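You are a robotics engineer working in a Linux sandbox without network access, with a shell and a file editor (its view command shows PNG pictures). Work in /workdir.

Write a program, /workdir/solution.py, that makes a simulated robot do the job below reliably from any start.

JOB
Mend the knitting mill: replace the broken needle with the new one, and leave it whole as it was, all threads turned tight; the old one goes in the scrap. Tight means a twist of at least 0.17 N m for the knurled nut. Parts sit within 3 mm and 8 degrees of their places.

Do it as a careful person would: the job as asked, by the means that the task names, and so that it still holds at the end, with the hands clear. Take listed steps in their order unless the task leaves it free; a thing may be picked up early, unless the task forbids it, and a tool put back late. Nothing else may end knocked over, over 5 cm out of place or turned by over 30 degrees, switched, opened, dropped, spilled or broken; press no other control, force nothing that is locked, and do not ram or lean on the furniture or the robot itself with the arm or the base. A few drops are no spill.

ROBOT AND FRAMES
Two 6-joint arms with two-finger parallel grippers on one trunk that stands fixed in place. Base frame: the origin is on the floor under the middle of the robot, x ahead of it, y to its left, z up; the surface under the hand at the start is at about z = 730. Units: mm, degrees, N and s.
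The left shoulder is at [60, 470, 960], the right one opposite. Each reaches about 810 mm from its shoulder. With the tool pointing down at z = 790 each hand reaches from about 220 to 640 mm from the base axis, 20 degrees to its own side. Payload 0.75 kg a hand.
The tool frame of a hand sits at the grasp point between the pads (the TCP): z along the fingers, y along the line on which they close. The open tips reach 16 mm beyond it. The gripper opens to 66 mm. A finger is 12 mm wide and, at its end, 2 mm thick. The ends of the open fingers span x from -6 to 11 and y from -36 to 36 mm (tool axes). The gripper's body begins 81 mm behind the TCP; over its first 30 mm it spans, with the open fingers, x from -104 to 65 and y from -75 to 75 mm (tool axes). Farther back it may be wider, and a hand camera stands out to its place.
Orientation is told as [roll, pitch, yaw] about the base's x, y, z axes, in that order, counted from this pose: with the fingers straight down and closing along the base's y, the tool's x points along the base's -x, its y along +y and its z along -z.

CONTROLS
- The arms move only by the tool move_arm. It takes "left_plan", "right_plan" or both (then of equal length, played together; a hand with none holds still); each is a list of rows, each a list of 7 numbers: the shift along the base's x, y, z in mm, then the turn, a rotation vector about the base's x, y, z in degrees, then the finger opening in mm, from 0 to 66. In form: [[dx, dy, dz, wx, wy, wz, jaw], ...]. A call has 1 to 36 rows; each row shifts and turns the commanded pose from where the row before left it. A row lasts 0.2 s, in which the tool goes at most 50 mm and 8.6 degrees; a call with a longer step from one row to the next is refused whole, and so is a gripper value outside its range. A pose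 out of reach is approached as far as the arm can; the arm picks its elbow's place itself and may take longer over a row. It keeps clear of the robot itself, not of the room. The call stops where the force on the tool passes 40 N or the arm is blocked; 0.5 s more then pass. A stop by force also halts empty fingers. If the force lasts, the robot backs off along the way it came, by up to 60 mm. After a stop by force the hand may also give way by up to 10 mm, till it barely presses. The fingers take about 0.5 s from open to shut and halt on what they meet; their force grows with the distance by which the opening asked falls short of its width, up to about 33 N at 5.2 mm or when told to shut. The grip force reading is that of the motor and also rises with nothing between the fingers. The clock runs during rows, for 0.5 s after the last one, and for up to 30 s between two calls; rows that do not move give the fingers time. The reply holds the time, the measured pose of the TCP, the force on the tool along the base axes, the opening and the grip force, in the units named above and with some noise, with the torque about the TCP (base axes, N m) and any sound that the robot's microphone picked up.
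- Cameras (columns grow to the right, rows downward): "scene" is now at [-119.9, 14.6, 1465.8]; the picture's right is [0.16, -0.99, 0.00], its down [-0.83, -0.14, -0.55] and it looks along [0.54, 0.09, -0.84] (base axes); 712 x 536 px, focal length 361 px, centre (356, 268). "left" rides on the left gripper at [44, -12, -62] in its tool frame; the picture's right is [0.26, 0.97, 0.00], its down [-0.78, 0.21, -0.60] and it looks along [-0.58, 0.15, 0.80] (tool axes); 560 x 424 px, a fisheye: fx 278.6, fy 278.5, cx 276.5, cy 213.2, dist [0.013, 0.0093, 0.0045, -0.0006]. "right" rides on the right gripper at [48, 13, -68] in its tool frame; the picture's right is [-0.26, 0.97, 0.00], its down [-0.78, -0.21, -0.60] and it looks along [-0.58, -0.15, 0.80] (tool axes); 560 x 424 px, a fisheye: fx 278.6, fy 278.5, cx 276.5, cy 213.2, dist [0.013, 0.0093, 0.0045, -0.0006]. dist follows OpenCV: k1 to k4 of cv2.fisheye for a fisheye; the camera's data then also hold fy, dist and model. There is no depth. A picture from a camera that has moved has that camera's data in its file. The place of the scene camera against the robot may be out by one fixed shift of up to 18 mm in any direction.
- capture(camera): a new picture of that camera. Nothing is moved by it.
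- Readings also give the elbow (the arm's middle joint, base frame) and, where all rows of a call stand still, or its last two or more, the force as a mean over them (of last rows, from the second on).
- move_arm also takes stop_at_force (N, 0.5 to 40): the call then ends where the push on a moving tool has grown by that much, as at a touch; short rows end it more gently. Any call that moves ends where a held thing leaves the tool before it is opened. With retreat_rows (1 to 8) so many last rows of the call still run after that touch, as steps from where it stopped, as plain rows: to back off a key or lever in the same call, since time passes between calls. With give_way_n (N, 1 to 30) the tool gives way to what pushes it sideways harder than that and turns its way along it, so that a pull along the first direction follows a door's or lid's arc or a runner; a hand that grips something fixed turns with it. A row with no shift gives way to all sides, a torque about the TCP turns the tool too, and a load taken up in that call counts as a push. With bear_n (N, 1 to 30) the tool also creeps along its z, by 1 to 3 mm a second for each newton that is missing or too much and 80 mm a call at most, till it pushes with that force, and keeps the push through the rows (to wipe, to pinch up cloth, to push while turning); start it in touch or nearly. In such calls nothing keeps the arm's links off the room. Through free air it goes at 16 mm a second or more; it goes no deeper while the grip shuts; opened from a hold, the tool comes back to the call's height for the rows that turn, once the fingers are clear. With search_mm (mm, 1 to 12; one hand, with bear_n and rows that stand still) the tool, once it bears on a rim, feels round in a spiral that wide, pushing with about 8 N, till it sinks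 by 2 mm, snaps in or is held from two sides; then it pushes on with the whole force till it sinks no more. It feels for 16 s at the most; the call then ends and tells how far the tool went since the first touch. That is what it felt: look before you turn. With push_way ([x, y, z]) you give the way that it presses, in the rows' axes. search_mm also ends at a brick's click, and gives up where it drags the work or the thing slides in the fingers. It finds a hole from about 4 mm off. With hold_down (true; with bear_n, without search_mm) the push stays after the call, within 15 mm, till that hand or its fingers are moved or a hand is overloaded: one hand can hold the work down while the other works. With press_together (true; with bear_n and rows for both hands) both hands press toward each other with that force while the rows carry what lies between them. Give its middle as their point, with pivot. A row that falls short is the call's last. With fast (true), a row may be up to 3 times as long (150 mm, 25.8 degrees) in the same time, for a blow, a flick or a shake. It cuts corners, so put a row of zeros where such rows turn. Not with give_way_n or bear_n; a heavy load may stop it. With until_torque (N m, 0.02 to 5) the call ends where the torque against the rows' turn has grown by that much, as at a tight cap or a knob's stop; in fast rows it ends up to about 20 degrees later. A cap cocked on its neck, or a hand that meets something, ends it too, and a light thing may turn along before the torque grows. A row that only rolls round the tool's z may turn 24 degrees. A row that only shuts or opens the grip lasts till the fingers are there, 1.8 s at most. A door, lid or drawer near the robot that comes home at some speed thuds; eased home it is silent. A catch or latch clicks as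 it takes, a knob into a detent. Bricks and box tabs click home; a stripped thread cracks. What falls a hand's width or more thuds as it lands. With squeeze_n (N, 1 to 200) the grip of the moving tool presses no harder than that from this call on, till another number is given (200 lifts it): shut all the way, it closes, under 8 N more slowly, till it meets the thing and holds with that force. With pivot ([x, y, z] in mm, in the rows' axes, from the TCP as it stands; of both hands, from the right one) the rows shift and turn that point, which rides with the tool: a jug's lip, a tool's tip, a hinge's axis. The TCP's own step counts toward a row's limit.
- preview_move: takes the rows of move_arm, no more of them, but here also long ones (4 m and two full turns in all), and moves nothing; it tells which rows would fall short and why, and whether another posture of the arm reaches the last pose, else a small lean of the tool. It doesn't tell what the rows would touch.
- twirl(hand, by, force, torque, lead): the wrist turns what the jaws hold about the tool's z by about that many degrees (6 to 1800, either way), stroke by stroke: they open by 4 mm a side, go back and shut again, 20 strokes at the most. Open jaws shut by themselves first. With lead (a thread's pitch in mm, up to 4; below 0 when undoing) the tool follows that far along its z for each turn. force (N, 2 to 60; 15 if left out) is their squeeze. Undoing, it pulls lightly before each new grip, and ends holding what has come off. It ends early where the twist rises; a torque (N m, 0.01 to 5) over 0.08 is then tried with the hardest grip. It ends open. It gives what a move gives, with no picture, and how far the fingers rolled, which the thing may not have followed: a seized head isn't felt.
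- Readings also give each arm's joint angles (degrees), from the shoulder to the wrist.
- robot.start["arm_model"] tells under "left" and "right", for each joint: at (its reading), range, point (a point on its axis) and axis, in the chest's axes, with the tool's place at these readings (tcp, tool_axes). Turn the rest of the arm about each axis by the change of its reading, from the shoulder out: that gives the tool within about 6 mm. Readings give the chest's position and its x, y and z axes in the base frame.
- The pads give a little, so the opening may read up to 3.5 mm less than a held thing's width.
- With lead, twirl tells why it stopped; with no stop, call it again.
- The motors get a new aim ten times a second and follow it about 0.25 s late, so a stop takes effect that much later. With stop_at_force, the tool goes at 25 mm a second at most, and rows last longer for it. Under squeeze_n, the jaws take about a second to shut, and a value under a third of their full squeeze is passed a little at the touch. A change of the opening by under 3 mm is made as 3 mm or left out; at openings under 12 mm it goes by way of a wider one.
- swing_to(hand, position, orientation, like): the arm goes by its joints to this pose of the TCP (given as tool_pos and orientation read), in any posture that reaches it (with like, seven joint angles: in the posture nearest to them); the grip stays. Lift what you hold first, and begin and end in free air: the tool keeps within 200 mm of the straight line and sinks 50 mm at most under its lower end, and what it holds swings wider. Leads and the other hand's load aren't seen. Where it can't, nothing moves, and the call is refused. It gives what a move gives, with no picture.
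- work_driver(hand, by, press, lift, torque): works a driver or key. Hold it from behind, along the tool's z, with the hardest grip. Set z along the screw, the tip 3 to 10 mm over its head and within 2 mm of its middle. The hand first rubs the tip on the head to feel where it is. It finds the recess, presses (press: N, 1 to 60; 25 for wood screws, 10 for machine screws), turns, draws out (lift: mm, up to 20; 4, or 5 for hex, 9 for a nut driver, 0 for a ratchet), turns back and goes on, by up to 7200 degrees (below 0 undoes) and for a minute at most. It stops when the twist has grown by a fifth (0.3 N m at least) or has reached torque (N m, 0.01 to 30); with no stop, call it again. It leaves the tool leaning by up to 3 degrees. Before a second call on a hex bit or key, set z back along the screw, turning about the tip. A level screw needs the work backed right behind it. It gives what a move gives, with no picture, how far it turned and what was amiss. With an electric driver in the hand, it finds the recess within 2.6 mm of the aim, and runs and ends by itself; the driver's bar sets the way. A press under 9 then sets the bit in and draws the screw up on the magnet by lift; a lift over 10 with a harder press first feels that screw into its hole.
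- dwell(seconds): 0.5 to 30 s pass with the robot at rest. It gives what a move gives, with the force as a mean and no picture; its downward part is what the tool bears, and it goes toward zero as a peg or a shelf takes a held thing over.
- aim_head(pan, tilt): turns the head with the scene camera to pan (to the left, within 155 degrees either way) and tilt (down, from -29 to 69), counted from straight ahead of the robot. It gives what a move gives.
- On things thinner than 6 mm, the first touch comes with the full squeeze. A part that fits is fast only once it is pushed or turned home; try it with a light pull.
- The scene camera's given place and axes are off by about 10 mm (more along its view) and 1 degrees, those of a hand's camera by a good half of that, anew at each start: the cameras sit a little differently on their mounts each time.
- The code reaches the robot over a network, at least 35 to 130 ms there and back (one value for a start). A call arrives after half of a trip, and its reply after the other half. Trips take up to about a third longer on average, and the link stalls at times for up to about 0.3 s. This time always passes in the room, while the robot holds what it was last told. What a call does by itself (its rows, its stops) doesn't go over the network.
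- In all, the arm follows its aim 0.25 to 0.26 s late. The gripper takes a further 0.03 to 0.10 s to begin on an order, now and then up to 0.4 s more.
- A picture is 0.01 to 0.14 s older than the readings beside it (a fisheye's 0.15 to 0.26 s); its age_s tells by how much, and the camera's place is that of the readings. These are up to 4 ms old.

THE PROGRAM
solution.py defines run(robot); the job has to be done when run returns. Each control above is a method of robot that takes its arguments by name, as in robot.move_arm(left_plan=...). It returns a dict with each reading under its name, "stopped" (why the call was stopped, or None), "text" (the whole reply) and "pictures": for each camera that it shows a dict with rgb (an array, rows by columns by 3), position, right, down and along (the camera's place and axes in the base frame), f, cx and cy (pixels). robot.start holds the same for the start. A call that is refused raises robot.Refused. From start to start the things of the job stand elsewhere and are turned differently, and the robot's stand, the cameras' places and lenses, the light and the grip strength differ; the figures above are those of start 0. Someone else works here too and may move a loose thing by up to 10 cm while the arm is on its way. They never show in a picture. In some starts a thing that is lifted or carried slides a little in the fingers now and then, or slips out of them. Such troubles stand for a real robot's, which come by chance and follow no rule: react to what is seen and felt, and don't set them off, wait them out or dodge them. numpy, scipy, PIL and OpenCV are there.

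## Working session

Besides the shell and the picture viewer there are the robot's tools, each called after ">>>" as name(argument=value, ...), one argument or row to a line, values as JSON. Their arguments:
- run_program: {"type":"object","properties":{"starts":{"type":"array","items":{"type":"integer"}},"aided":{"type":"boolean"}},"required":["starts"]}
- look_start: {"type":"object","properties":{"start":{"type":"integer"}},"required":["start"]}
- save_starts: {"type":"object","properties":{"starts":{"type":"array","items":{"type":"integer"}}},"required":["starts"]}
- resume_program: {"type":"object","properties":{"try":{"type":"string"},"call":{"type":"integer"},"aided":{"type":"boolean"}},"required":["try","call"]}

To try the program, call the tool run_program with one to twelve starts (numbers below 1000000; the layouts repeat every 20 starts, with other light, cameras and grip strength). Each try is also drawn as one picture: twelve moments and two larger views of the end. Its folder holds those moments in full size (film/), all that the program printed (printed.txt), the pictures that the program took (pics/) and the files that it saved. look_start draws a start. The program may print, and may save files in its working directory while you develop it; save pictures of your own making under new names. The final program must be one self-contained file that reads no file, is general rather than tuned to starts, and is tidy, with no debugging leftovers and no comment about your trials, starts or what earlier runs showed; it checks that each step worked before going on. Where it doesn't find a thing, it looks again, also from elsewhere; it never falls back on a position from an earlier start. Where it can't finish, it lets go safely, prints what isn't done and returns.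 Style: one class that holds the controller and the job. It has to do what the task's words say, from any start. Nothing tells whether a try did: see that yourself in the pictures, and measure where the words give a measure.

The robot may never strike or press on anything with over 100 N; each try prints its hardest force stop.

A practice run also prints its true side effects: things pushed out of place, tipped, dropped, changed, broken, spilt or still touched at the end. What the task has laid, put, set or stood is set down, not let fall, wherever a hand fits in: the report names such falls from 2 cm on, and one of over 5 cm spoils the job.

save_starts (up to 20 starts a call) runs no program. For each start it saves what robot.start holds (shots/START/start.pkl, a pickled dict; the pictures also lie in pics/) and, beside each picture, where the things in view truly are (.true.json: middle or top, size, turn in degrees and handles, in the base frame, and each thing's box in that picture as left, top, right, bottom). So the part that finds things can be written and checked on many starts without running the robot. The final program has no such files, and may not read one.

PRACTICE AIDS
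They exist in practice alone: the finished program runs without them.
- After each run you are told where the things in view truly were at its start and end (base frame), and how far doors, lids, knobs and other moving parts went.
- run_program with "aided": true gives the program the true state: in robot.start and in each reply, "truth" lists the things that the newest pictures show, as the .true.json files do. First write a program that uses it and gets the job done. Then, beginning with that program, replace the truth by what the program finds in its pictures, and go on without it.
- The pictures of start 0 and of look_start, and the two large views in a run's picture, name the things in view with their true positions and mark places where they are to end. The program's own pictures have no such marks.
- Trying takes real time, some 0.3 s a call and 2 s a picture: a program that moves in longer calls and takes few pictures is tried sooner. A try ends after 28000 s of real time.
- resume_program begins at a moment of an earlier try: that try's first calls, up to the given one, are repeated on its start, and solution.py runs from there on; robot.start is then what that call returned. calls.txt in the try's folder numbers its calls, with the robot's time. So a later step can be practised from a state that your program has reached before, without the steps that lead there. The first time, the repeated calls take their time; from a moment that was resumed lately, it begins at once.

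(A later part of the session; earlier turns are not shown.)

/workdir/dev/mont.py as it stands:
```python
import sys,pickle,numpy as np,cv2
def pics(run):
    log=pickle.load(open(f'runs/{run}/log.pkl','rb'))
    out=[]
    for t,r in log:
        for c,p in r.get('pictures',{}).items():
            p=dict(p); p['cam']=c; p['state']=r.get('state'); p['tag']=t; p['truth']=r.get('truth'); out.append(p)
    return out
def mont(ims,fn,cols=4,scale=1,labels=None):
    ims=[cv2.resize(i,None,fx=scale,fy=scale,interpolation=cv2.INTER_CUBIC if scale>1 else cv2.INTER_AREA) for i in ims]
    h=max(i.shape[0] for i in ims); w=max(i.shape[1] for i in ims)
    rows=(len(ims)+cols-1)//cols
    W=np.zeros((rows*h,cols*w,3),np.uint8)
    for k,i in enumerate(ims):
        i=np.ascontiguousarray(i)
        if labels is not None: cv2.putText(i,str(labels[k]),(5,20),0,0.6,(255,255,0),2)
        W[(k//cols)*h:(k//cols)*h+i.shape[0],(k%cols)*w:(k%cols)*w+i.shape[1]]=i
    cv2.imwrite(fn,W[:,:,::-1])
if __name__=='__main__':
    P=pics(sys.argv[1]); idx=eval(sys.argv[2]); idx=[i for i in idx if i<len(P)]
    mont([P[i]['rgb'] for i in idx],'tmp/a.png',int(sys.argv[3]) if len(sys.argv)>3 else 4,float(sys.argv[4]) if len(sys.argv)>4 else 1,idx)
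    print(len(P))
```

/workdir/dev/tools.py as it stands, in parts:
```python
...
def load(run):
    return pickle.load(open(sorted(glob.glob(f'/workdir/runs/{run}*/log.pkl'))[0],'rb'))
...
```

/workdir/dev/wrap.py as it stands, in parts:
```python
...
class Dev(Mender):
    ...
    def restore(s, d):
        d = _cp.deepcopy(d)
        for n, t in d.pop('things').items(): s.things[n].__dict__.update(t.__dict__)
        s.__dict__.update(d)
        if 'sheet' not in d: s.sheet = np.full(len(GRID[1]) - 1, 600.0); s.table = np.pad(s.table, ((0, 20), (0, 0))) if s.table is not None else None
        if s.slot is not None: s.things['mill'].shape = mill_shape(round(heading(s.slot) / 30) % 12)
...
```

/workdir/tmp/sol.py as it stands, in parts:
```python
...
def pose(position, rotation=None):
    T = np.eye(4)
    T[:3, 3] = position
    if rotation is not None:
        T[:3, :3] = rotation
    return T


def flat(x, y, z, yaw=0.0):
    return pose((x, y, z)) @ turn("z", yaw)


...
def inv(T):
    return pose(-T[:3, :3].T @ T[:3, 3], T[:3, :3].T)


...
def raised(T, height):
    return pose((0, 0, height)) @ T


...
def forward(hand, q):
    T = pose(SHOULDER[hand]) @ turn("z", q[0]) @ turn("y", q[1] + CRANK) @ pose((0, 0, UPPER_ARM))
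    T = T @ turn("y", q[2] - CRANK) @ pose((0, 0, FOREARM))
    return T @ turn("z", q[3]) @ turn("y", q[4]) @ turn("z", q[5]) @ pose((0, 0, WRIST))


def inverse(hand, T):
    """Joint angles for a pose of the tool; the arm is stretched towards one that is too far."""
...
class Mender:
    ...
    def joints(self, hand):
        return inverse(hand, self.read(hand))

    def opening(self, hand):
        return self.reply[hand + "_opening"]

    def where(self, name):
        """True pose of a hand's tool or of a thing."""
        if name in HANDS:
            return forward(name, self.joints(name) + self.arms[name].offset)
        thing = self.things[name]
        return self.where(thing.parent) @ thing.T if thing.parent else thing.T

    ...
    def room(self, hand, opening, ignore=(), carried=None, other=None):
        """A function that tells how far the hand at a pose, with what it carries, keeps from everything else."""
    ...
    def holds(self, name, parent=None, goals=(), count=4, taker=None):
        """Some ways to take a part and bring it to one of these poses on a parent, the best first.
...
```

View /workdir/tmp/a.png

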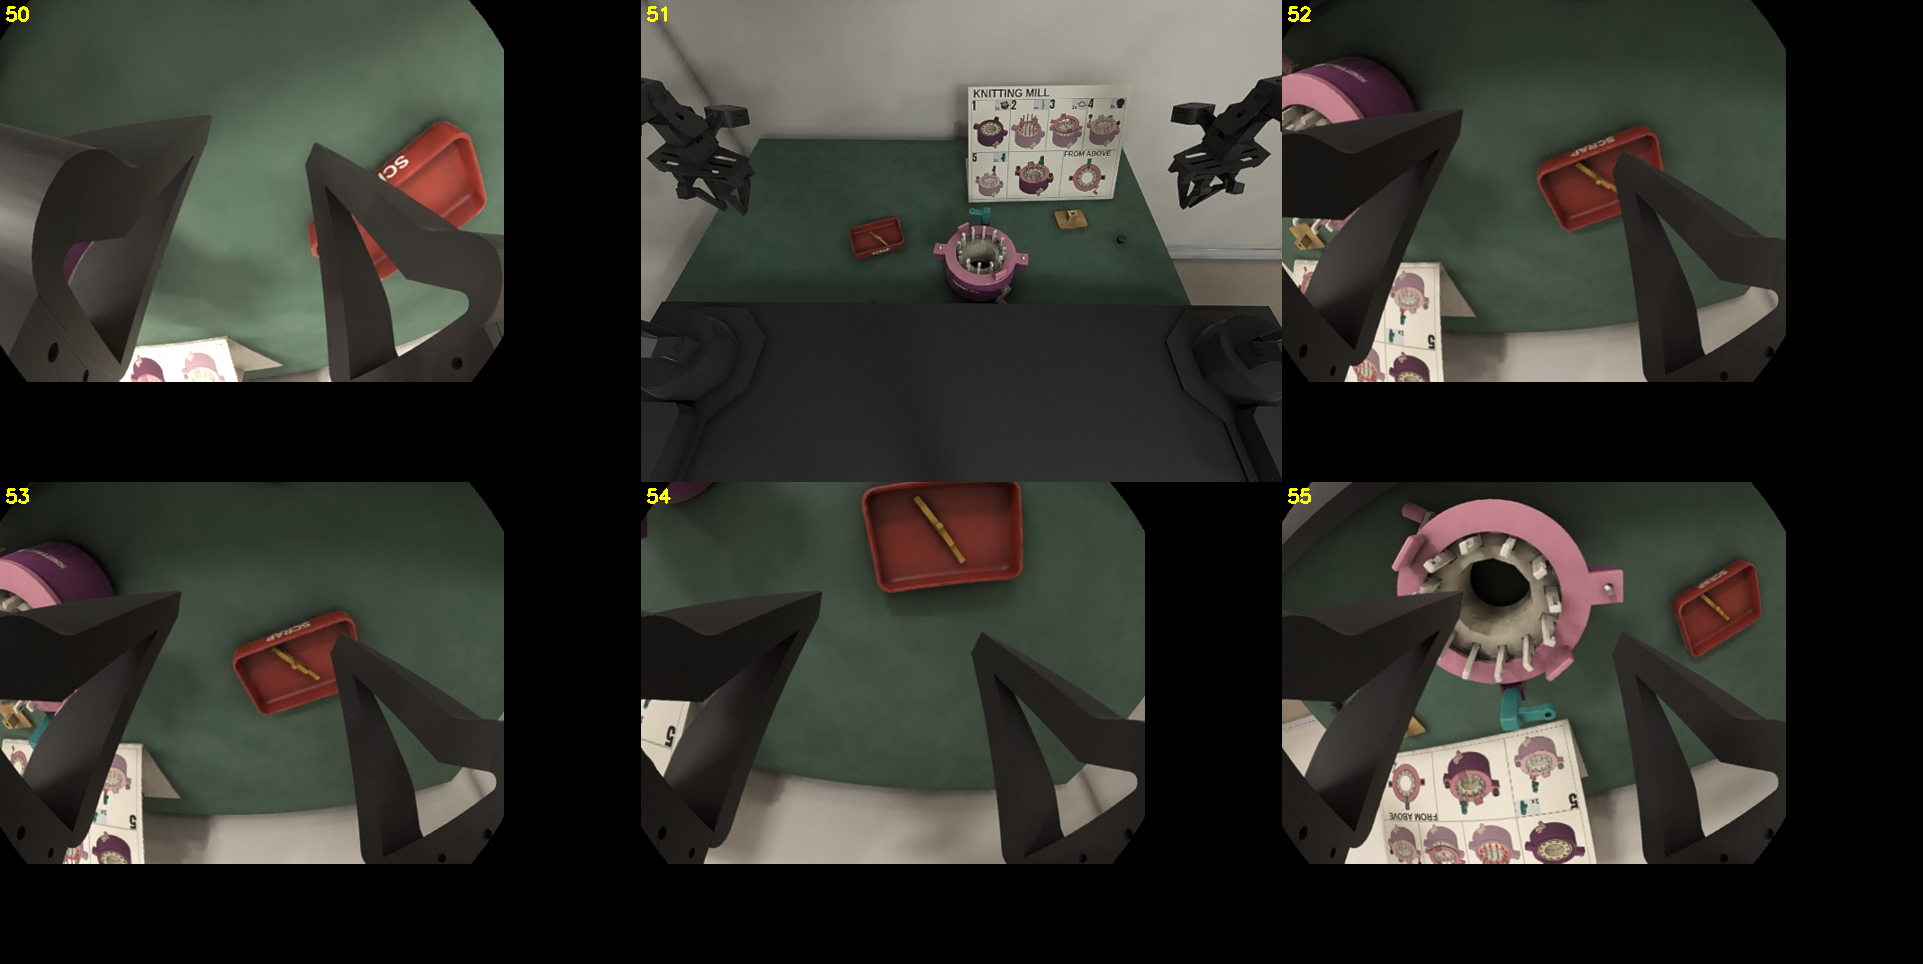

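```bash
cd /workdir && cat > dev/t42.py <<'E'
import sys; sys.path.insert(0,'dev')
from tools import *
import tools
def at(run,tag,k=0):
    log=pickle.load(open(f'/workdir/runs/{run}/log.pkl','rb')); m=Dev(Record(start=tools._ST,Refused=Exception)); m.restore([x for x in log['marks'] if x[0]==tag][k][2]); return m
def probe(m,hand,T):
    cl=m.room(hand,max(m.opening(hand),m.arms[hand].jaw)); start,end=m.joints(hand)+m.arms[hand].offset,inverse(hand,T)
    print('start',start.round(0),'end',end.round(0),'clear',cl(m.where(hand)),cl(T))
    for lift in (0,8,16,26,38):
        count = int(max(np.abs(end - start) / [3.5, 3.5, 5, 6, 6, 6]) + lift / 3) + 2
        s = np.linspace(0, 1, count + 1)[1:, None]
        path = start + (end - start) * (s - np.sin(2 * np.pi * s) / 8) - lift * np.sin(np.pi * s) * np.eye(6)[1]
        print(lift,np.array([cl(forward(hand,q)) for q in path[::-2]])[::-1].round(0))
    print([forward(hand,q)[:3,3].round(0).tolist() for q in path[::4]])
if __name__=='__main__':
    m=at('030_start4','trouble'); th=m.things['new needle']; probe(m,'right',m.where('mill')@raised(m.slot,44)@inv(th.T)); print(m.sheet[::8])
    m=at('030_start13','trouble'); th=m.things['old needle']
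    way=m.holds('old needle','tray',[flat(0,0,3,end+yaw)@T for T,_ in th.lays for end in (0,180) for yaw in range(-60,61,20)])[0]
    probe(m,'left',raised(m.where('tray')@way.goal@inv(th.T),50))
    m=at('030_start13','trouble',1); ways=m.holds('new needle','mill',[m.slot],9)
    for w in ways:
        T=m.where('new needle')@w.G; E=m.where('mill')@m.slot@w.G
        print(w.hand,round(w.merit),inverse(w.hand,T).round(0),inverse(w.hand,T@pose((0,0,-45))).round(0),inverse(w.hand,E).round(0),inverse(w.hand,E@pose((0,0,-45))).round(0))
E
python dev/t42.py; sed -n '/mark scrap_needle/,/mark fit_needle/p' runs/030_start13/notes.txt | tail -32 | cut -c1-130
```

```text
start [ 23.  34.  86.  27.  49. -72.] end [ 68.  10. 117. -31.  50.  93.] clear 30.764029168566026 13.896209969315578
0 [ 31.  30.  30.  30.  26.   2.  -2. -10.  -5.   1.   6.  10.  13.  15.  14.]
8 [45. 58. 60. 60. 35.  9. 14.  7. 14. 27. 17. 12. 10. 10. 14. 14.]
16 [57. 60. 60. 60. 60. 60. 60. 60. 60. 60. 60. 50. 38. 24.  8. 12. 14.]
26 [60. 60. 60. 60. 60. 60. 60. 60. 60. 60. 60. 60. 60. 60. 60. 52. 26.  9. 14.]
38 [60. 60. 60. 60. 60. 60. 60. 60. 60. 60. 60. 60. 60. 60. 60. 60. 60. 60. 45.  9. 14.]
[[519.0, -198.0, 873.0], [517.0, -191.0, 975.0], [490.0, -186.0, 1061.0], [446.0, -182.0, 1120.0], [397.0, -180.0, 1148.0], [354.0, -177.0, 1149.0], [322.0, -172.0, 1128.0], [301.0, -162.0, 1090.0], [289.0, -151.0, 1037.0], [281.0, -145.0, 973.0], [274.0, -149.0, 900.0]]
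[800.  800.  800.  800.  800.  742.5 742.5 742.5 712.5 627.5 622.5 622.5 617.5 612.5 612.5 607.5 602.5 597.5 592.5 617.5 742.5 742.5 742.5 742.5 742.5 742.5 742.5 800. ]
start [-66.   9. 117.  22.  35. -49.] end [ -7.  34.  99. -46.  59. -59.] clear 17.662433826685703 26.277886251143535
0 [ 9. -2. -3.  3. 31. 25. 15. 24. 26.]
8 [17.  8.  4.  1. 23. 32. 60. 50. 40. 42. 26.]
16 [14. 30. 45. 50. 51. 60. 60. 60. 60. 60. 56. 26.]
26 [15. 40. 60. 60. 60. 60. 60. 60. 60. 60. 60. 60. 60. 26.]
38 [13. 60. 60. 60. 60. 60. 60. 60. 60. 60. 60. 60. 60. 60. 60. 26.]
[[275.0, 105.0, 918.0], [287.0, 115.0, 1018.0], [308.0, 148.0, 1087.0], [341.0, 186.0, 1114.0], [388.0, 219.0, 1105.0], [441.0, 250.0, 1061.0], [482.0, 277.0, 981.0], [488.0, 294.0, 872.0]]
right 34 [  26.   62.   38.    8.   93. -149.] [  26.   67.   21.    8.  106. -148.] [71. 50. 54. -4. 60. 16.] [71. 45. 56. -4. 64. 16.]
right 31 [28. 56. 51.  4. 80. 32.] [27. 54. 45.  4. 88. 32.] [  71.   57.   40.   -2.   75. -166.] [  71.   53.   39.   -2.   80. -166.]
243  754 == mark recovered t 469.0
245  756 pic 49 right stand True 0.99 0.95 [-0.1  0.1 -0.  -0.   0.   0. ]
245  756 grip right new needle [ -0.   1.  60. -13. -13. -89.] [  26.   62.   38.    8.   93. -149.]
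245  756 TROUBLE Trouble("the right hand can't reach") ['fit_needle', 'fetch', 'pick_up', 'grip', 'grip', 'close_in', 'travel']
245  756 == mark trouble t 470.7
247  760 pic 50 scene mill True 0.79 0.66 [-0. -0.  0. -0. -0.  0.]
247  760 pic 50 scene tray True 0.77 0.91 [ 0.  -0.1 -0.2  0.   0.   0. ]
247  760 pic 50 scene stand True 0.9 0.81 [-0.  -0.  -0.1  0.  -0.  -0. ]
249  764 pic 51 right stand True 0.98 0.94 [ 0.2 -0.1 -0.2 -0.  -0.   0. ]
249  764 pic 51 right new needle True 0.97 1.04 [-0.  -0.2 -0.1  0.   0.2  0.3]
249  764 == mark recovered t 480.0
251  766 pic 52 right stand True 0.99 0.96 [-0.   0.2  0.  -0.  -0.   0. ]
251  766 grip right new needle [ -0.   1.  60. -13. -13. -89.] [  26.   62.   39.    8.   93. -149.]
253  771 pic 53 right stand True 0.93 0.81 [-0.2  1.5  2.6  0.1 -0.1  0.1]
258  778   draw -0.0 [ 0.2  1.1  5.4 -0.1  0.1  0. ] [-4.3, -3.8, -7.3] 7.0
259  779   draw -0.0 [ 0.4  1.2 16.3  0.1 -0.1  0. ] [24.1, 11.7, -5.2] 7.0
260  780   draw -0.0 [ 1.2  0.8 27.8  0.1 -0.2 -0.2] [6.1, 3.3, -6.3] 7.0
261  782   draw -0.0 [ 0.5  0.7 32.2  0.1 -0.1 -0.1] [-4.5, -1.7, -8.5] 7.0
265  794 pic 54 right mill True 0.84 0.72 [ 2.7 -1.6 -2.2 -0.3 -0.1 -0.2]
265  794 pic 54 right new needle True 0.89 0.58 [-0.6 -0.5  0.6 -0.2  0.7  0.1]
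267  797 pic 55 right mill True 0.84 0.72 [ 0.1 -0.1  0.  -0.  -0.1 -0. ]
267  797 pic 55 right new needle True 0.91 0.62 [-0.   0.1  0.1  0.   0.1  0.1]
268  799 sink new needle (22, 2, 28) [ 0.7 -0.3 32.5  0.  -0.1 -0.1]
269  800   sink 0.0 [-0.6  0.3 24.9 -0.1  0.  -0. ] [2.2, 7.3, 6.1]
270  803   sink 0.0 [-0.5 -0.1 20.5 -0.1  0.  -0. ] [2.1, 7.1, 4.7]
270  803 sink new needle (1, 4, 28) [-0.5 -0.1 20.5 -0.1  0.  -0. ]
271  804   sink 0.0 [-0.5 -0.4 13.4 -0.1  0.   0.1] [1.3, 6.9, 5.3]
272  806   sink 0.0 [-0.4  0.1  5.9  0.  -0.1 -0.1] [-0.6, -0.8, 4.4]
273  809   sink 0.0 [-0.5  0.2  1.5 -0.1 -0.2 -0.1] [-1.0, -2.7, 3.8]
277  817 pic 56 right mill True 0.86 0.75 [-0.1  0.2 -0.2  0.  -0.   0. ]
277  817 pic 56 right new needle True 1.0 0.74 [ 0.1  0.2 -0.3 -0.2  0.2  0.1]
277  817 == mark fit_needle new needle t 524.6
```

```bash
cd /workdir; wc -l src/*.py; cat src/a_geo.py src/b_parts.py
```

```text
  246 src/a_geo.py
  163 src/b_parts.py
  167 src/c_vis.py
  237 src/d_core.py
  134 src/e_move.py
  391 src/f_skill.py
  275 src/g_job.py
 1613 total
"""Mend the knitting mill: strip it down to the needles, swap the broken one and build it up again.

Lengths are in mm and angles in degrees. A pose is a 4 x 4 matrix. The shapes of the parts are fitted to the
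edges in the pictures, and a Kalman filter turns these fits into the true poses of the arms and the parts.
"""
from itertools import product
from types import SimpleNamespace as Record

import cv2
import numpy as np
from scipy import ndimage
from scipy.spatial import ConvexHull
from scipy.spatial.transform import Rotation

HANDS = ("left", "right")
TABLE_Z = 730.0
UP = np.array([0.0, 0.0, 1.0])


# Poses

def turn(axis, angle):
    """Pose that turns about the x, y or z axis."""
    i = "xyz".index(axis)
    j, k = (i + 1) % 3, (i + 2) % 3
    T = np.eye(4)
    T[j, j] = T[k, k] = np.cos(np.radians(angle))
    T[k, j] = np.sin(np.radians(angle))
    T[j, k] = -T[k, j]
    return T


def pose(position, rotation=None):
    T = np.eye(4)
    T[:3, 3] = position
    if rotation is not None:
        T[:3, :3] = rotation
    return T


def flat(x, y, z, yaw=0.0):
    return pose((x, y, z)) @ turn("z", yaw)


def heading(T):
    return np.degrees(np.arctan2(T[1, 0], T[0, 0]))


def inv(T):
    return pose(-T[:3, :3].T @ T[:3, 3], T[:3, :3].T)


def put(T, points):
    return np.asarray(points, float) @ T[:3, :3].T + T[:3, 3]


def twist(d):
    """Pose, or stack of poses, from shifts and rotation vectors."""
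    d = np.asarray(d, float)
    T = np.tile(np.eye(4), (*d.shape[:-1], 1, 1))
    T[..., :3, 3] = d[..., :3]
    T[..., :3, :3] = Rotation.from_rotvec(d[..., 3:], degrees=True).as_matrix()
    return T


def untwist(T):
    return np.r_[T[:3, 3], Rotation.from_matrix(T[:3, :3]).as_rotvec(degrees=True)]


def gap(A, B):
    """Shift and turn, in the base's axes, that lead from pose A to pose B."""
    return untwist(pose(B[:3, 3] - A[:3, 3], B[:3, :3] @ A[:3, :3].T))


def moved(T, d):
    """Pose T shifted and turned by d in the base's axes."""
    return pose(T[:3, 3] + d[:3], twist(d)[:3, :3] @ T[:3, :3])


def raised(T, height):
    return pose((0, 0, height)) @ T


def norm(v):
    return np.linalg.norm(v, axis=-1)


def unit(v):
    return v / np.maximum(norm(v), 1e-9)[..., None]


# Arms: joints are waist, shoulder, elbow, forearm roll, wrist pitch and wrist roll

SHOULDER = {"left": np.array([60.0, 470.0, 960.0]), "right": np.array([60.0, -470.0, 960.0])}
UPPER_ARM, FOREARM, WRIST, CRANK = 305.94, 300.0, 199.7, 11.31
JOINT_LOW = np.array([-170, -60, 24, -150, 8, -170])
JOINT_HIGH = np.array([170, 66, 150, 150, 122, 170])
STIFFNESS = np.array([0.75, 2.1, 1.8, 0.175, 0.65, 0.175])  # N m a degree
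DOWN = turn("y", 180)


def partner(hand):
    return HANDS[hand == "left"]


def bearing(hand, point):
    return np.degrees(np.arctan2(*(point - SHOULDER[hand])[1::-1]))


def forward(hand, q):
    T = pose(SHOULDER[hand]) @ turn("z", q[0]) @ turn("y", q[1] + CRANK) @ pose((0, 0, UPPER_ARM))
    T = T @ turn("y", q[2] - CRANK) @ pose((0, 0, FOREARM))
    return T @ turn("z", q[3]) @ turn("y", q[4]) @ turn("z", q[5]) @ pose((0, 0, WRIST))


def inverse(hand, T):
    """Joint angles for a pose of the tool; the arm is stretched towards one that is too far."""
    w = T[:3, 3] - WRIST * T[:3, 2] - SHOULDER[hand]
    bend = np.arccos(np.clip((w @ w - UPPER_ARM ** 2 - FOREARM ** 2) / (2 * UPPER_ARM * FOREARM), -1, 1))
    lean = np.arctan2(norm(w[:2]), w[2]) - np.arctan2(FOREARM * np.sin(bend), UPPER_ARM + FOREARM * np.cos(bend))
    waist, lean, bend = np.degrees([np.arctan2(w[1], w[0]), lean, bend])
    R = inv(turn("z", waist) @ turn("y", lean + bend)) @ T
    wrist = np.degrees([np.arctan2(R[1, 2], R[0, 2]), np.arccos(np.clip(R[2, 2], -1, 1)), np.arctan2(R[2, 1], -R[2, 0])])
    return np.r_[waist, lean - CRANK, bend + CRANK, wrist]


def lags(q):
    """How far weight and friction keep each joint behind its aim, when it turns backwards and when forwards."""
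    load = np.sin(np.radians([q[1] + CRANK, q[1] + q[2]])).sum()
    return np.array([[-0.13, -0.6 - 1.28 * load, -0.68, -0.08, -0.2, -0.2], [0.13, 0.35 - 0.38 * load, 0.08, 0.08, 0.07, 0.2]])


def leeway(q):
    """Degrees to the nearest joint limit."""
    return min((q - JOINT_LOW).min(), (JOINT_HIGH - q).min())


def jacobian(hand, q, point):
    """Motion of a point of the tool, and turn of the tool, for one degree of each joint."""
    T = forward(hand, q) @ pose(point)
    return np.array([gap(T, forward(hand, q + d) @ pose(point)) for d in 0.01 * np.eye(6)]).T / 0.01


# Shapes: lists of convex solids and upright tubes

GREEN, PINK, PURPLE, TEAL, CREAM, WHITE, ORANGE, BLACK, WOOD, RED, STEEL, FINGER = range(12)


def hull(colour, corners, edges=None):
    """Convex solid; edges lists the corner pairs that show in pictures, all of them by default."""
    V = np.asarray(corners, float)
    planes = ConvexHull(V).equations
    planes = planes[np.unique(planes.round(5), axis=0, return_index=True)[1]]
    if edges is None:
        on = np.abs(V @ planes[:, :3].T + planes[:, 3]) < 1e-3
        edges = [(i, j) for i in range(len(V)) for j in range(i) if (on[i] & on[j]).sum() >= 2]
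    centre = (V.min(0) + V.max(0)) / 2
    return Record(colour=colour, planes=planes, corners=V, lines=V[np.array(edges, int).reshape(-1, 2)],
                  centre=centre, radius=norm(V - centre).max())


def prism(colour, outline, z0, z1, T=np.eye(4), edges=None):
    return hull(colour, put(T, [(x, y, z) for z in (z0, z1) for x, y in outline]), edges)


def box(colour, x0, x1, half_width, z0, z1, T=np.eye(4), edges=None):
    return prism(colour, [(x0, -half_width), (x1, -half_width), (x1, half_width), (x0, half_width)], z0, z1, T, edges)


def tube(colour, x, y, r0, r1, z0, z1, shows=True):
    a = np.linspace(0, 2 * np.pi, 97 if r1 > 30 else 33)
    rims = np.array([np.c_[x + r * np.cos(a), y + r * np.sin(a), 0 * a + z] for r in (r0, r1) if r for z in (z0, z1)])
    lines = np.stack([rims[:, :-1], rims[:, 1:]], 2).reshape(-1, 2, 3)
    return Record(colour=colour, planes=None, r0=r0, r1=r1, z0=z0, z1=z1, corners=lines[::2, 0],
                  lines=lines if shows else lines[:0], centre=np.array([x, y, (z0 + z1) / 2]),
                  radius=np.hypot(r1, (z1 - z0) / 2))


def along(lines, counts):
    """Points spread over line segments, about so many on each, and their tangents."""
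    ends = np.cumsum(counts)
    at = np.arange(0.5, ends[-1])
    i = np.searchsorted(ends, at)
    span = lines[i, 1] - lines[i, 0]
    return lines[i, 1] - span * ((ends[i] - at) / counts[i])[:, None], unit(span)


def skin(solids):
    """Points along the edges of the solids."""
    lines = np.concatenate([s.lines for s in solids])
    return np.concatenate([along(lines, norm(lines[:, 1] - lines[:, 0]) / 4)[0]] + [s.corners for s in solids])


def distance(solids, points, least):
    """About how far the nearest of the points is from the solids, if under least; below zero inside."""
    for s in solids:
        P = points[norm(points - s.centre) - s.radius < least]
        if not len(P):
            continue
        if s.planes is not None:
            least = min(least, (P @ s.planes[:, :3].T + s.planes[:, 3]).max(1).min())
        else:
            r = norm(P[:, :2] - s.centre[:2])
            least = min(least, np.max([r - s.r1, (s.r0 or -99) - r, s.z0 - P[:, 2], P[:, 2] - s.z1], 0).min())
    return least


def strike(s, origin, rays):
    """Distance and normal where rays meet a solid."""
    with np.errstate(all="ignore"):
        if s.planes is not None:
            slope = rays @ s.planes[:, :3].T
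            t = -(s.planes[:, :3] @ origin + s.planes[:, 3]) / slope
            entries = np.where(slope < 0, t, -np.inf)
            enter, leave = entries.max(1), np.where(slope > 0, t, np.inf).min(1)
            return np.where((0 < enter) & (enter < leave), enter, np.inf), s.planes[entries.argmax(1), :3]
        q = origin - s.centre * [1, 1, 0]
        a, b, c = norm(rays[:, :2]) ** 2, rays[:, :2] @ q[:2], q[:2] @ q[:2]
        t = np.c_[(-b - np.sqrt(b * b - a * (c - s.r1 ** 2))) / a, (-b + np.sqrt(b * b - a * (c - s.r0 ** 2))) / a,
                  (s.z0 - q[2]) / rays[:, 2], (s.z1 - q[2]) / rays[:, 2]]
        P = q + t[..., None] * rays[:, None]
        r, z = norm(P[..., :2]), P[..., 2]
        t = np.where((t > 0) & (r > s.r0 - 1e-4) & (r < s.r1 + 1e-4) & (z > s.z0 - 1e-4) & (z < s.z1 + 1e-4), t, np.inf)
        i, k = np.arange(len(rays)), t.argmin(1)
        normal = np.where((k < 2)[:, None], unit(P[i, k] * [1, 1, 0]), UP) * np.array([1, -1, -1, 1])[k, None]
        return t[i, k], normal


def cast(scene, rays):
    """Depth, colour, normal and scene index of what the rays meet; a scene lists solids with their pose."""
    depth, colour = np.full(len(rays), np.inf), np.full(len(rays), GREEN)
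    normal, owner = np.zeros((len(rays), 3)), np.full(len(rays), len(scene))
    for index, (solids, T) in enumerate(scene):
        origin, local = inv(T)[:3, 3], rays @ T[:3, :3]
        for s in solids:
            v = s.centre - origin
            beyond = v @ v - s.radius ** 2
            i = np.flatnonzero(local @ v > (np.sqrt(beyond) if beyond > 0 else -np.inf))
            if len(i):
                t, n = strike(s, origin, local[i])
                nearer = t < depth[i]
                i = i[nearer]
                depth[i], colour[i], normal[i], owner[i] = t[nearer], s.colour, n[nearer] @ T[:3, :3].T, index
    return depth, colour, normal, owner


def needle_shape(colour):
    """Origin at the foot of the shank, x towards the butt."""
    solids = [box(colour, -4, 4, 2.45, 0, 52.3), box(colour, -4, -0.9, 2.45, 52.3, 72), box(colour, 4, 12, 2.45, 29, 33.5)]
    return solids + ([box(colour, -0.9, 3.5, 2.45, 64, 72)] if colour == WHITE else [])


def mill_shape(empty_slot=None):
    """Origin on the table under the middle of the ring, x towards the yarn guide."""
    cylinder = [63.4 * turn("z", a)[:2, 0] for a in range(15, 360, 30)]
    solids = [tube(PURPLE, 0, 0, 68, 78.4, 0, 84), plate(CREAM, cylinder, 10, 78), box(PURPLE, 87.2, 109, 10.8, 58, 84)]
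    for side in (-1, 1):
        solids += [box(PURPLE, 75, 105.7, 12.7, 63.5, 84, turn("z", 90 * side)),
                   tube(STEEL, 0, 94 * side, 0, 3, 84, 99, False)]
    return solids + [hull(WHITE, put(slot_pose(k), s.corners)) for k in range(12) if k != empty_slot
                     for s in needle_shape(WHITE)]


def ring_shape():
    lugs = [box(PINK, 75, 106, 13, 0, 6, turn("z", a)) for a in (90, 270)]
    tabs = [box(PINK, 71.3, 76.8, 13.6, 6, 27.5, turn("z", a)) for a in (40, 220)]
    return [tube(PINK, 0, 0, 56.6, 80, 0, 6)] + lugs + tabs


def nut_shape():
    return [tube(BLACK, 0, 0, 0, 11.5, 11.5, 20), tube(BLACK, 0, 0, 0, 7.5, 0, 11.5)]


def guide_shape():
    return [box(TEAL, -7.6, 7.6, 7.6, 20.3, 62), box(TEAL, -6.1, 6.1, 6.1, 0, 20.3),
            box(TEAL, -34, -7.6, 5.7, 47.8, 55), tube(TEAL, -34, 0, 2.8, 7, 47.8, 55)]


def rounded(half_length, half_width, radius):
    corner = [(half_length - radius + radius * np.cos(a), half_width - radius + radius * np.sin(a))
              for a in np.radians([0, 30, 60, 90])]
    return [(sx * x, sy * y) for sx, sy in ((1, 1), (-1, 1), (-1, -1), (1, -1)) for x, y in corner[::sx * sy]]


def plate(colour, outline, z0, z1):
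    n = len(outline)
    return prism(colour, outline, z0, z1, edges=[(k + i, k + (i + 1) % n) for k in (0, n) for i in range(n)])


def stand_shape():
    return [plate(WOOD, rounded(40, 30, 8), 0, 7.5), box(WOOD, -11, 11, 9.5, 7.5, 28, edges=[])]


def tray_shape():
    outer, inner = rounded(63.4, 43.8, 11), rounded(60.4, 40.8, 8)
    walls = [prism(RED, [outer[i - 1], outer[i], inner[i], inner[i - 1]], 0, 27, edges=[(0, 1), (4, 5)])
             for i in range(len(outer))]
    return [prism(RED, inner, 0, 3, edges=[])] + walls


def finger_shape(opening):
    solids = []
    for side in (-1, 1):
        blade = [(8.4, 0, 16), (8.4, 1.84, 16), (-1.45, -0.08, 15.8), (-26.9, 7.06, -54), (18.4, 6.28, -38),
                 (18.9, 26, -38), (-23.9, 22, -54), (-0.95, 2.84, 14.8)]
        knuckle = [(x, y, z) for y in (6.5, 27.5) for x, z in
                   ((19.8, -38), (24.8, -43), (26.3, -50), (25.3, -56), (19.8, -60), (-27.2, -58), (-27.2, -53))]
        root = [(x, y, z) for x in (-18, 20) for y in (7, 28) for z in (-95, -58)]
        for corners, edges in ((blade, [(0, 2), (2, 3), (1, 5), (0, 4)]), (knuckle, []), (root, [])):
            solids.append(hull(FINGER, (np.array(corners) + [0, opening / 2, 0]) * [1, side, 1], edges))
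    return solids


def palm_shape():
    return [box(FINGER, -24, 30, 75, -122, -81), box(FINGER, -32, 36, 36, -215, -81),
            box(FINGER, -106, -24, 23, -136, -94), box(FINGER, 26, 66, 26, -92, -60)]


def slot_pose(k):
    return turn("z", 30 * k) @ pose((50, 0, 50))


def grasp(point, yaw, lean):
    """Pose of a tool that points down at a point, leaning back from the direction yaw."""
    return flat(*point, yaw) @ turn("y", -lean) @ DOWN


def corners_of(shape):
    return np.concatenate([s.corners for s in shape])


def lying(shape, tilt, spin):
    """Pose in which a shape touches a level surface, its top tilted towards x, so that it falls flat round the origin."""
    T, corners = turn("y", tilt) @ turn("z", spin), corners_of(shape)
    return pose((-corners[:, 2].max() / 2 * (tilt % 180 > 0), 0, -put(T, corners)[:, 2].min())) @ T


def pinch(point, yaw, lean):
    """Like grasp, but with the ends of the fingers at the point."""
    return grasp(point, yaw, lean) @ pose((-3.5, 0, -16))


def pinches(rests, heights, floor):
    """Grasps of a fallen part at these heights of its axis, with the ends of the fingers just over the table."""
    grasps = []
    for rest, z, yaw, lean in product(rests, heights, (0, 180), (-35, 0, 35)):
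        G = pinch(put(rest, (0, 0, z)), yaw, lean)
        grasps.append(inv(rest) @ G @ pose((0, 0, (floor - put(G, FINGERS)[:, 2].min()) / G[2, 2])))
    return grasps


def side_grasps(heights):
    """Grasps that leave the top of a part to the other hand."""
    return [pinch((0, 0, z), yaw, lean) @ pose((0, 0, 5))
            for z, yaw, lean in product(heights, (0, 180), (90, -90, 135, -135))]


def make_things():
    """Each thing with its shape, its ways to rest on the table and the turn after which it looks the same.

    A part also has its grasps for fitting it, spare ones, pinches that take it off the table when it has fallen, its
    widths in these and the opening of the fingers for it, and the poses in which it may be let go, each with the rest that follows. Over its seat it has the height at which
    it is clear of all else, that of the seat's mouth, and one at which it has surely found the mouth.
    """
    def thing(shape, rests=(np.eye(4),), period=360, tilts=(), spare=(), pinches=(), **part):
        lays = [(rest, rest) for rest in rests]
        lays += [(lying(shape, tilt, spin), rests[spin < 0]) for tilt in tilts for spin in (90, -90, 0, -180)]
        return Record(shape=shape, rests=rests, period=period, lays=lays, spare=spare, pinches=pinches,
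                      parent=None, T=None, seats=[], last=None, **part)

    things = {"mill": thing(mill_shape()), "stand": thing(stand_shape(), period=180), "tray": thing(tray_shape(), period=180)}
    rests = [lying(guide_shape(), 90, spin) for spin in (90, -90)]
    things["guide"] = thing(guide_shape(), rests, tilts=(62, 45), widths=[12, 15], opening=28, clear=20, mouth=20, inside=15,
                            grasps=[grasp((0, 0, 54), yaw, lean) for yaw in (0, 180) for lean in range(-16, 50, 8)],
                            spare=side_grasps([8, 27]), pinches=pinches(rests, [10, 40], 4))
    things["ring"] = thing(ring_shape(), period=180, widths=[5], opening=13, clear=38, mouth=15, inside=7,
                           grasps=[turn("z", tab) @ grasp((74, 0, 28), yaw, lean)
                                   for tab in (220, 40) for yaw in (90, -90) for lean in range(0, 50, 8)])
    rests = [lying(nut_shape(), tilt, 0) for tilt in (0, 90, 180)]
    for name in NUTS:
        things[name] = thing(nut_shape(), rests, period=30, widths=[14.5, 22], opening=38, clear=9, mouth=9, inside=6.5,
                             grasps=[grasp((0, 0, 24), yaw, 0) for yaw in range(0, 360, 30)],
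                             spare=[pinch((0, 0, 7), yaw, 180) for yaw in range(0, 360, 30)],
                             pinches=pinches(rests[1:2], [3], 3))
    for name, colour in (("old needle", ORANGE), ("new needle", WHITE)):
        shape = needle_shape(colour)
        rests = [lying(shape, 90, spin) for spin in (90, -90)]
        grasps = [grasp((0, 0, 58), yaw, lean) for yaw in (0, 180) for lean in range(-16, 60, 8)]
        things[name] = thing(shape, rests, tilts=(90, 62, 45, 30), widths=[4.5, 7.5], opening=16, clear=28, mouth=28, inside=22,
                             grasps=grasps + [pinch((0, 0, 44), yaw, lean) for yaw in (90, -90) for lean in range(-24, 33, 8)],
                             spare=side_grasps([9, 26]), pinches=pinches(rests, [14, 44], 1))
    return things


FINGERS = corners_of(finger_shape(0))
NUTS = ("left nut", "right nut")
HOME = {"ring": pose((0, 0, 84)), "left nut": pose((0, 94, 90)), "right nut": pose((0, -94, 90)),
        "guide": pose((98, 0, 64))}
IN_STAND = pose((0, 0, 8))
PLATFORM = [box(FINGER, -200, 185, 600, 760, 836)]
PITCH, THREAD, STROKE = 1.0, 6.0, 165
HOLDS = (11, 20, 29)  # N, with which a hand holds the mill down while the other one pulls
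SNUG, FIRM, TIGHT = 0.17, 0.25, 0.36  # N m as read, which is up to 0.1 more than a nut gets
CELL = 5.0
GRID = [np.arange(190, 761, CELL), np.arange(-560, 561, CELL)]
FIT_NOISE = np.array([0.15, 0.15, 0.15, 0.1, 0.1, 0.1])
FAIR_FIT, GOOD_FIT, SURE_FIT = 0.38, 0.5, 0.65
```

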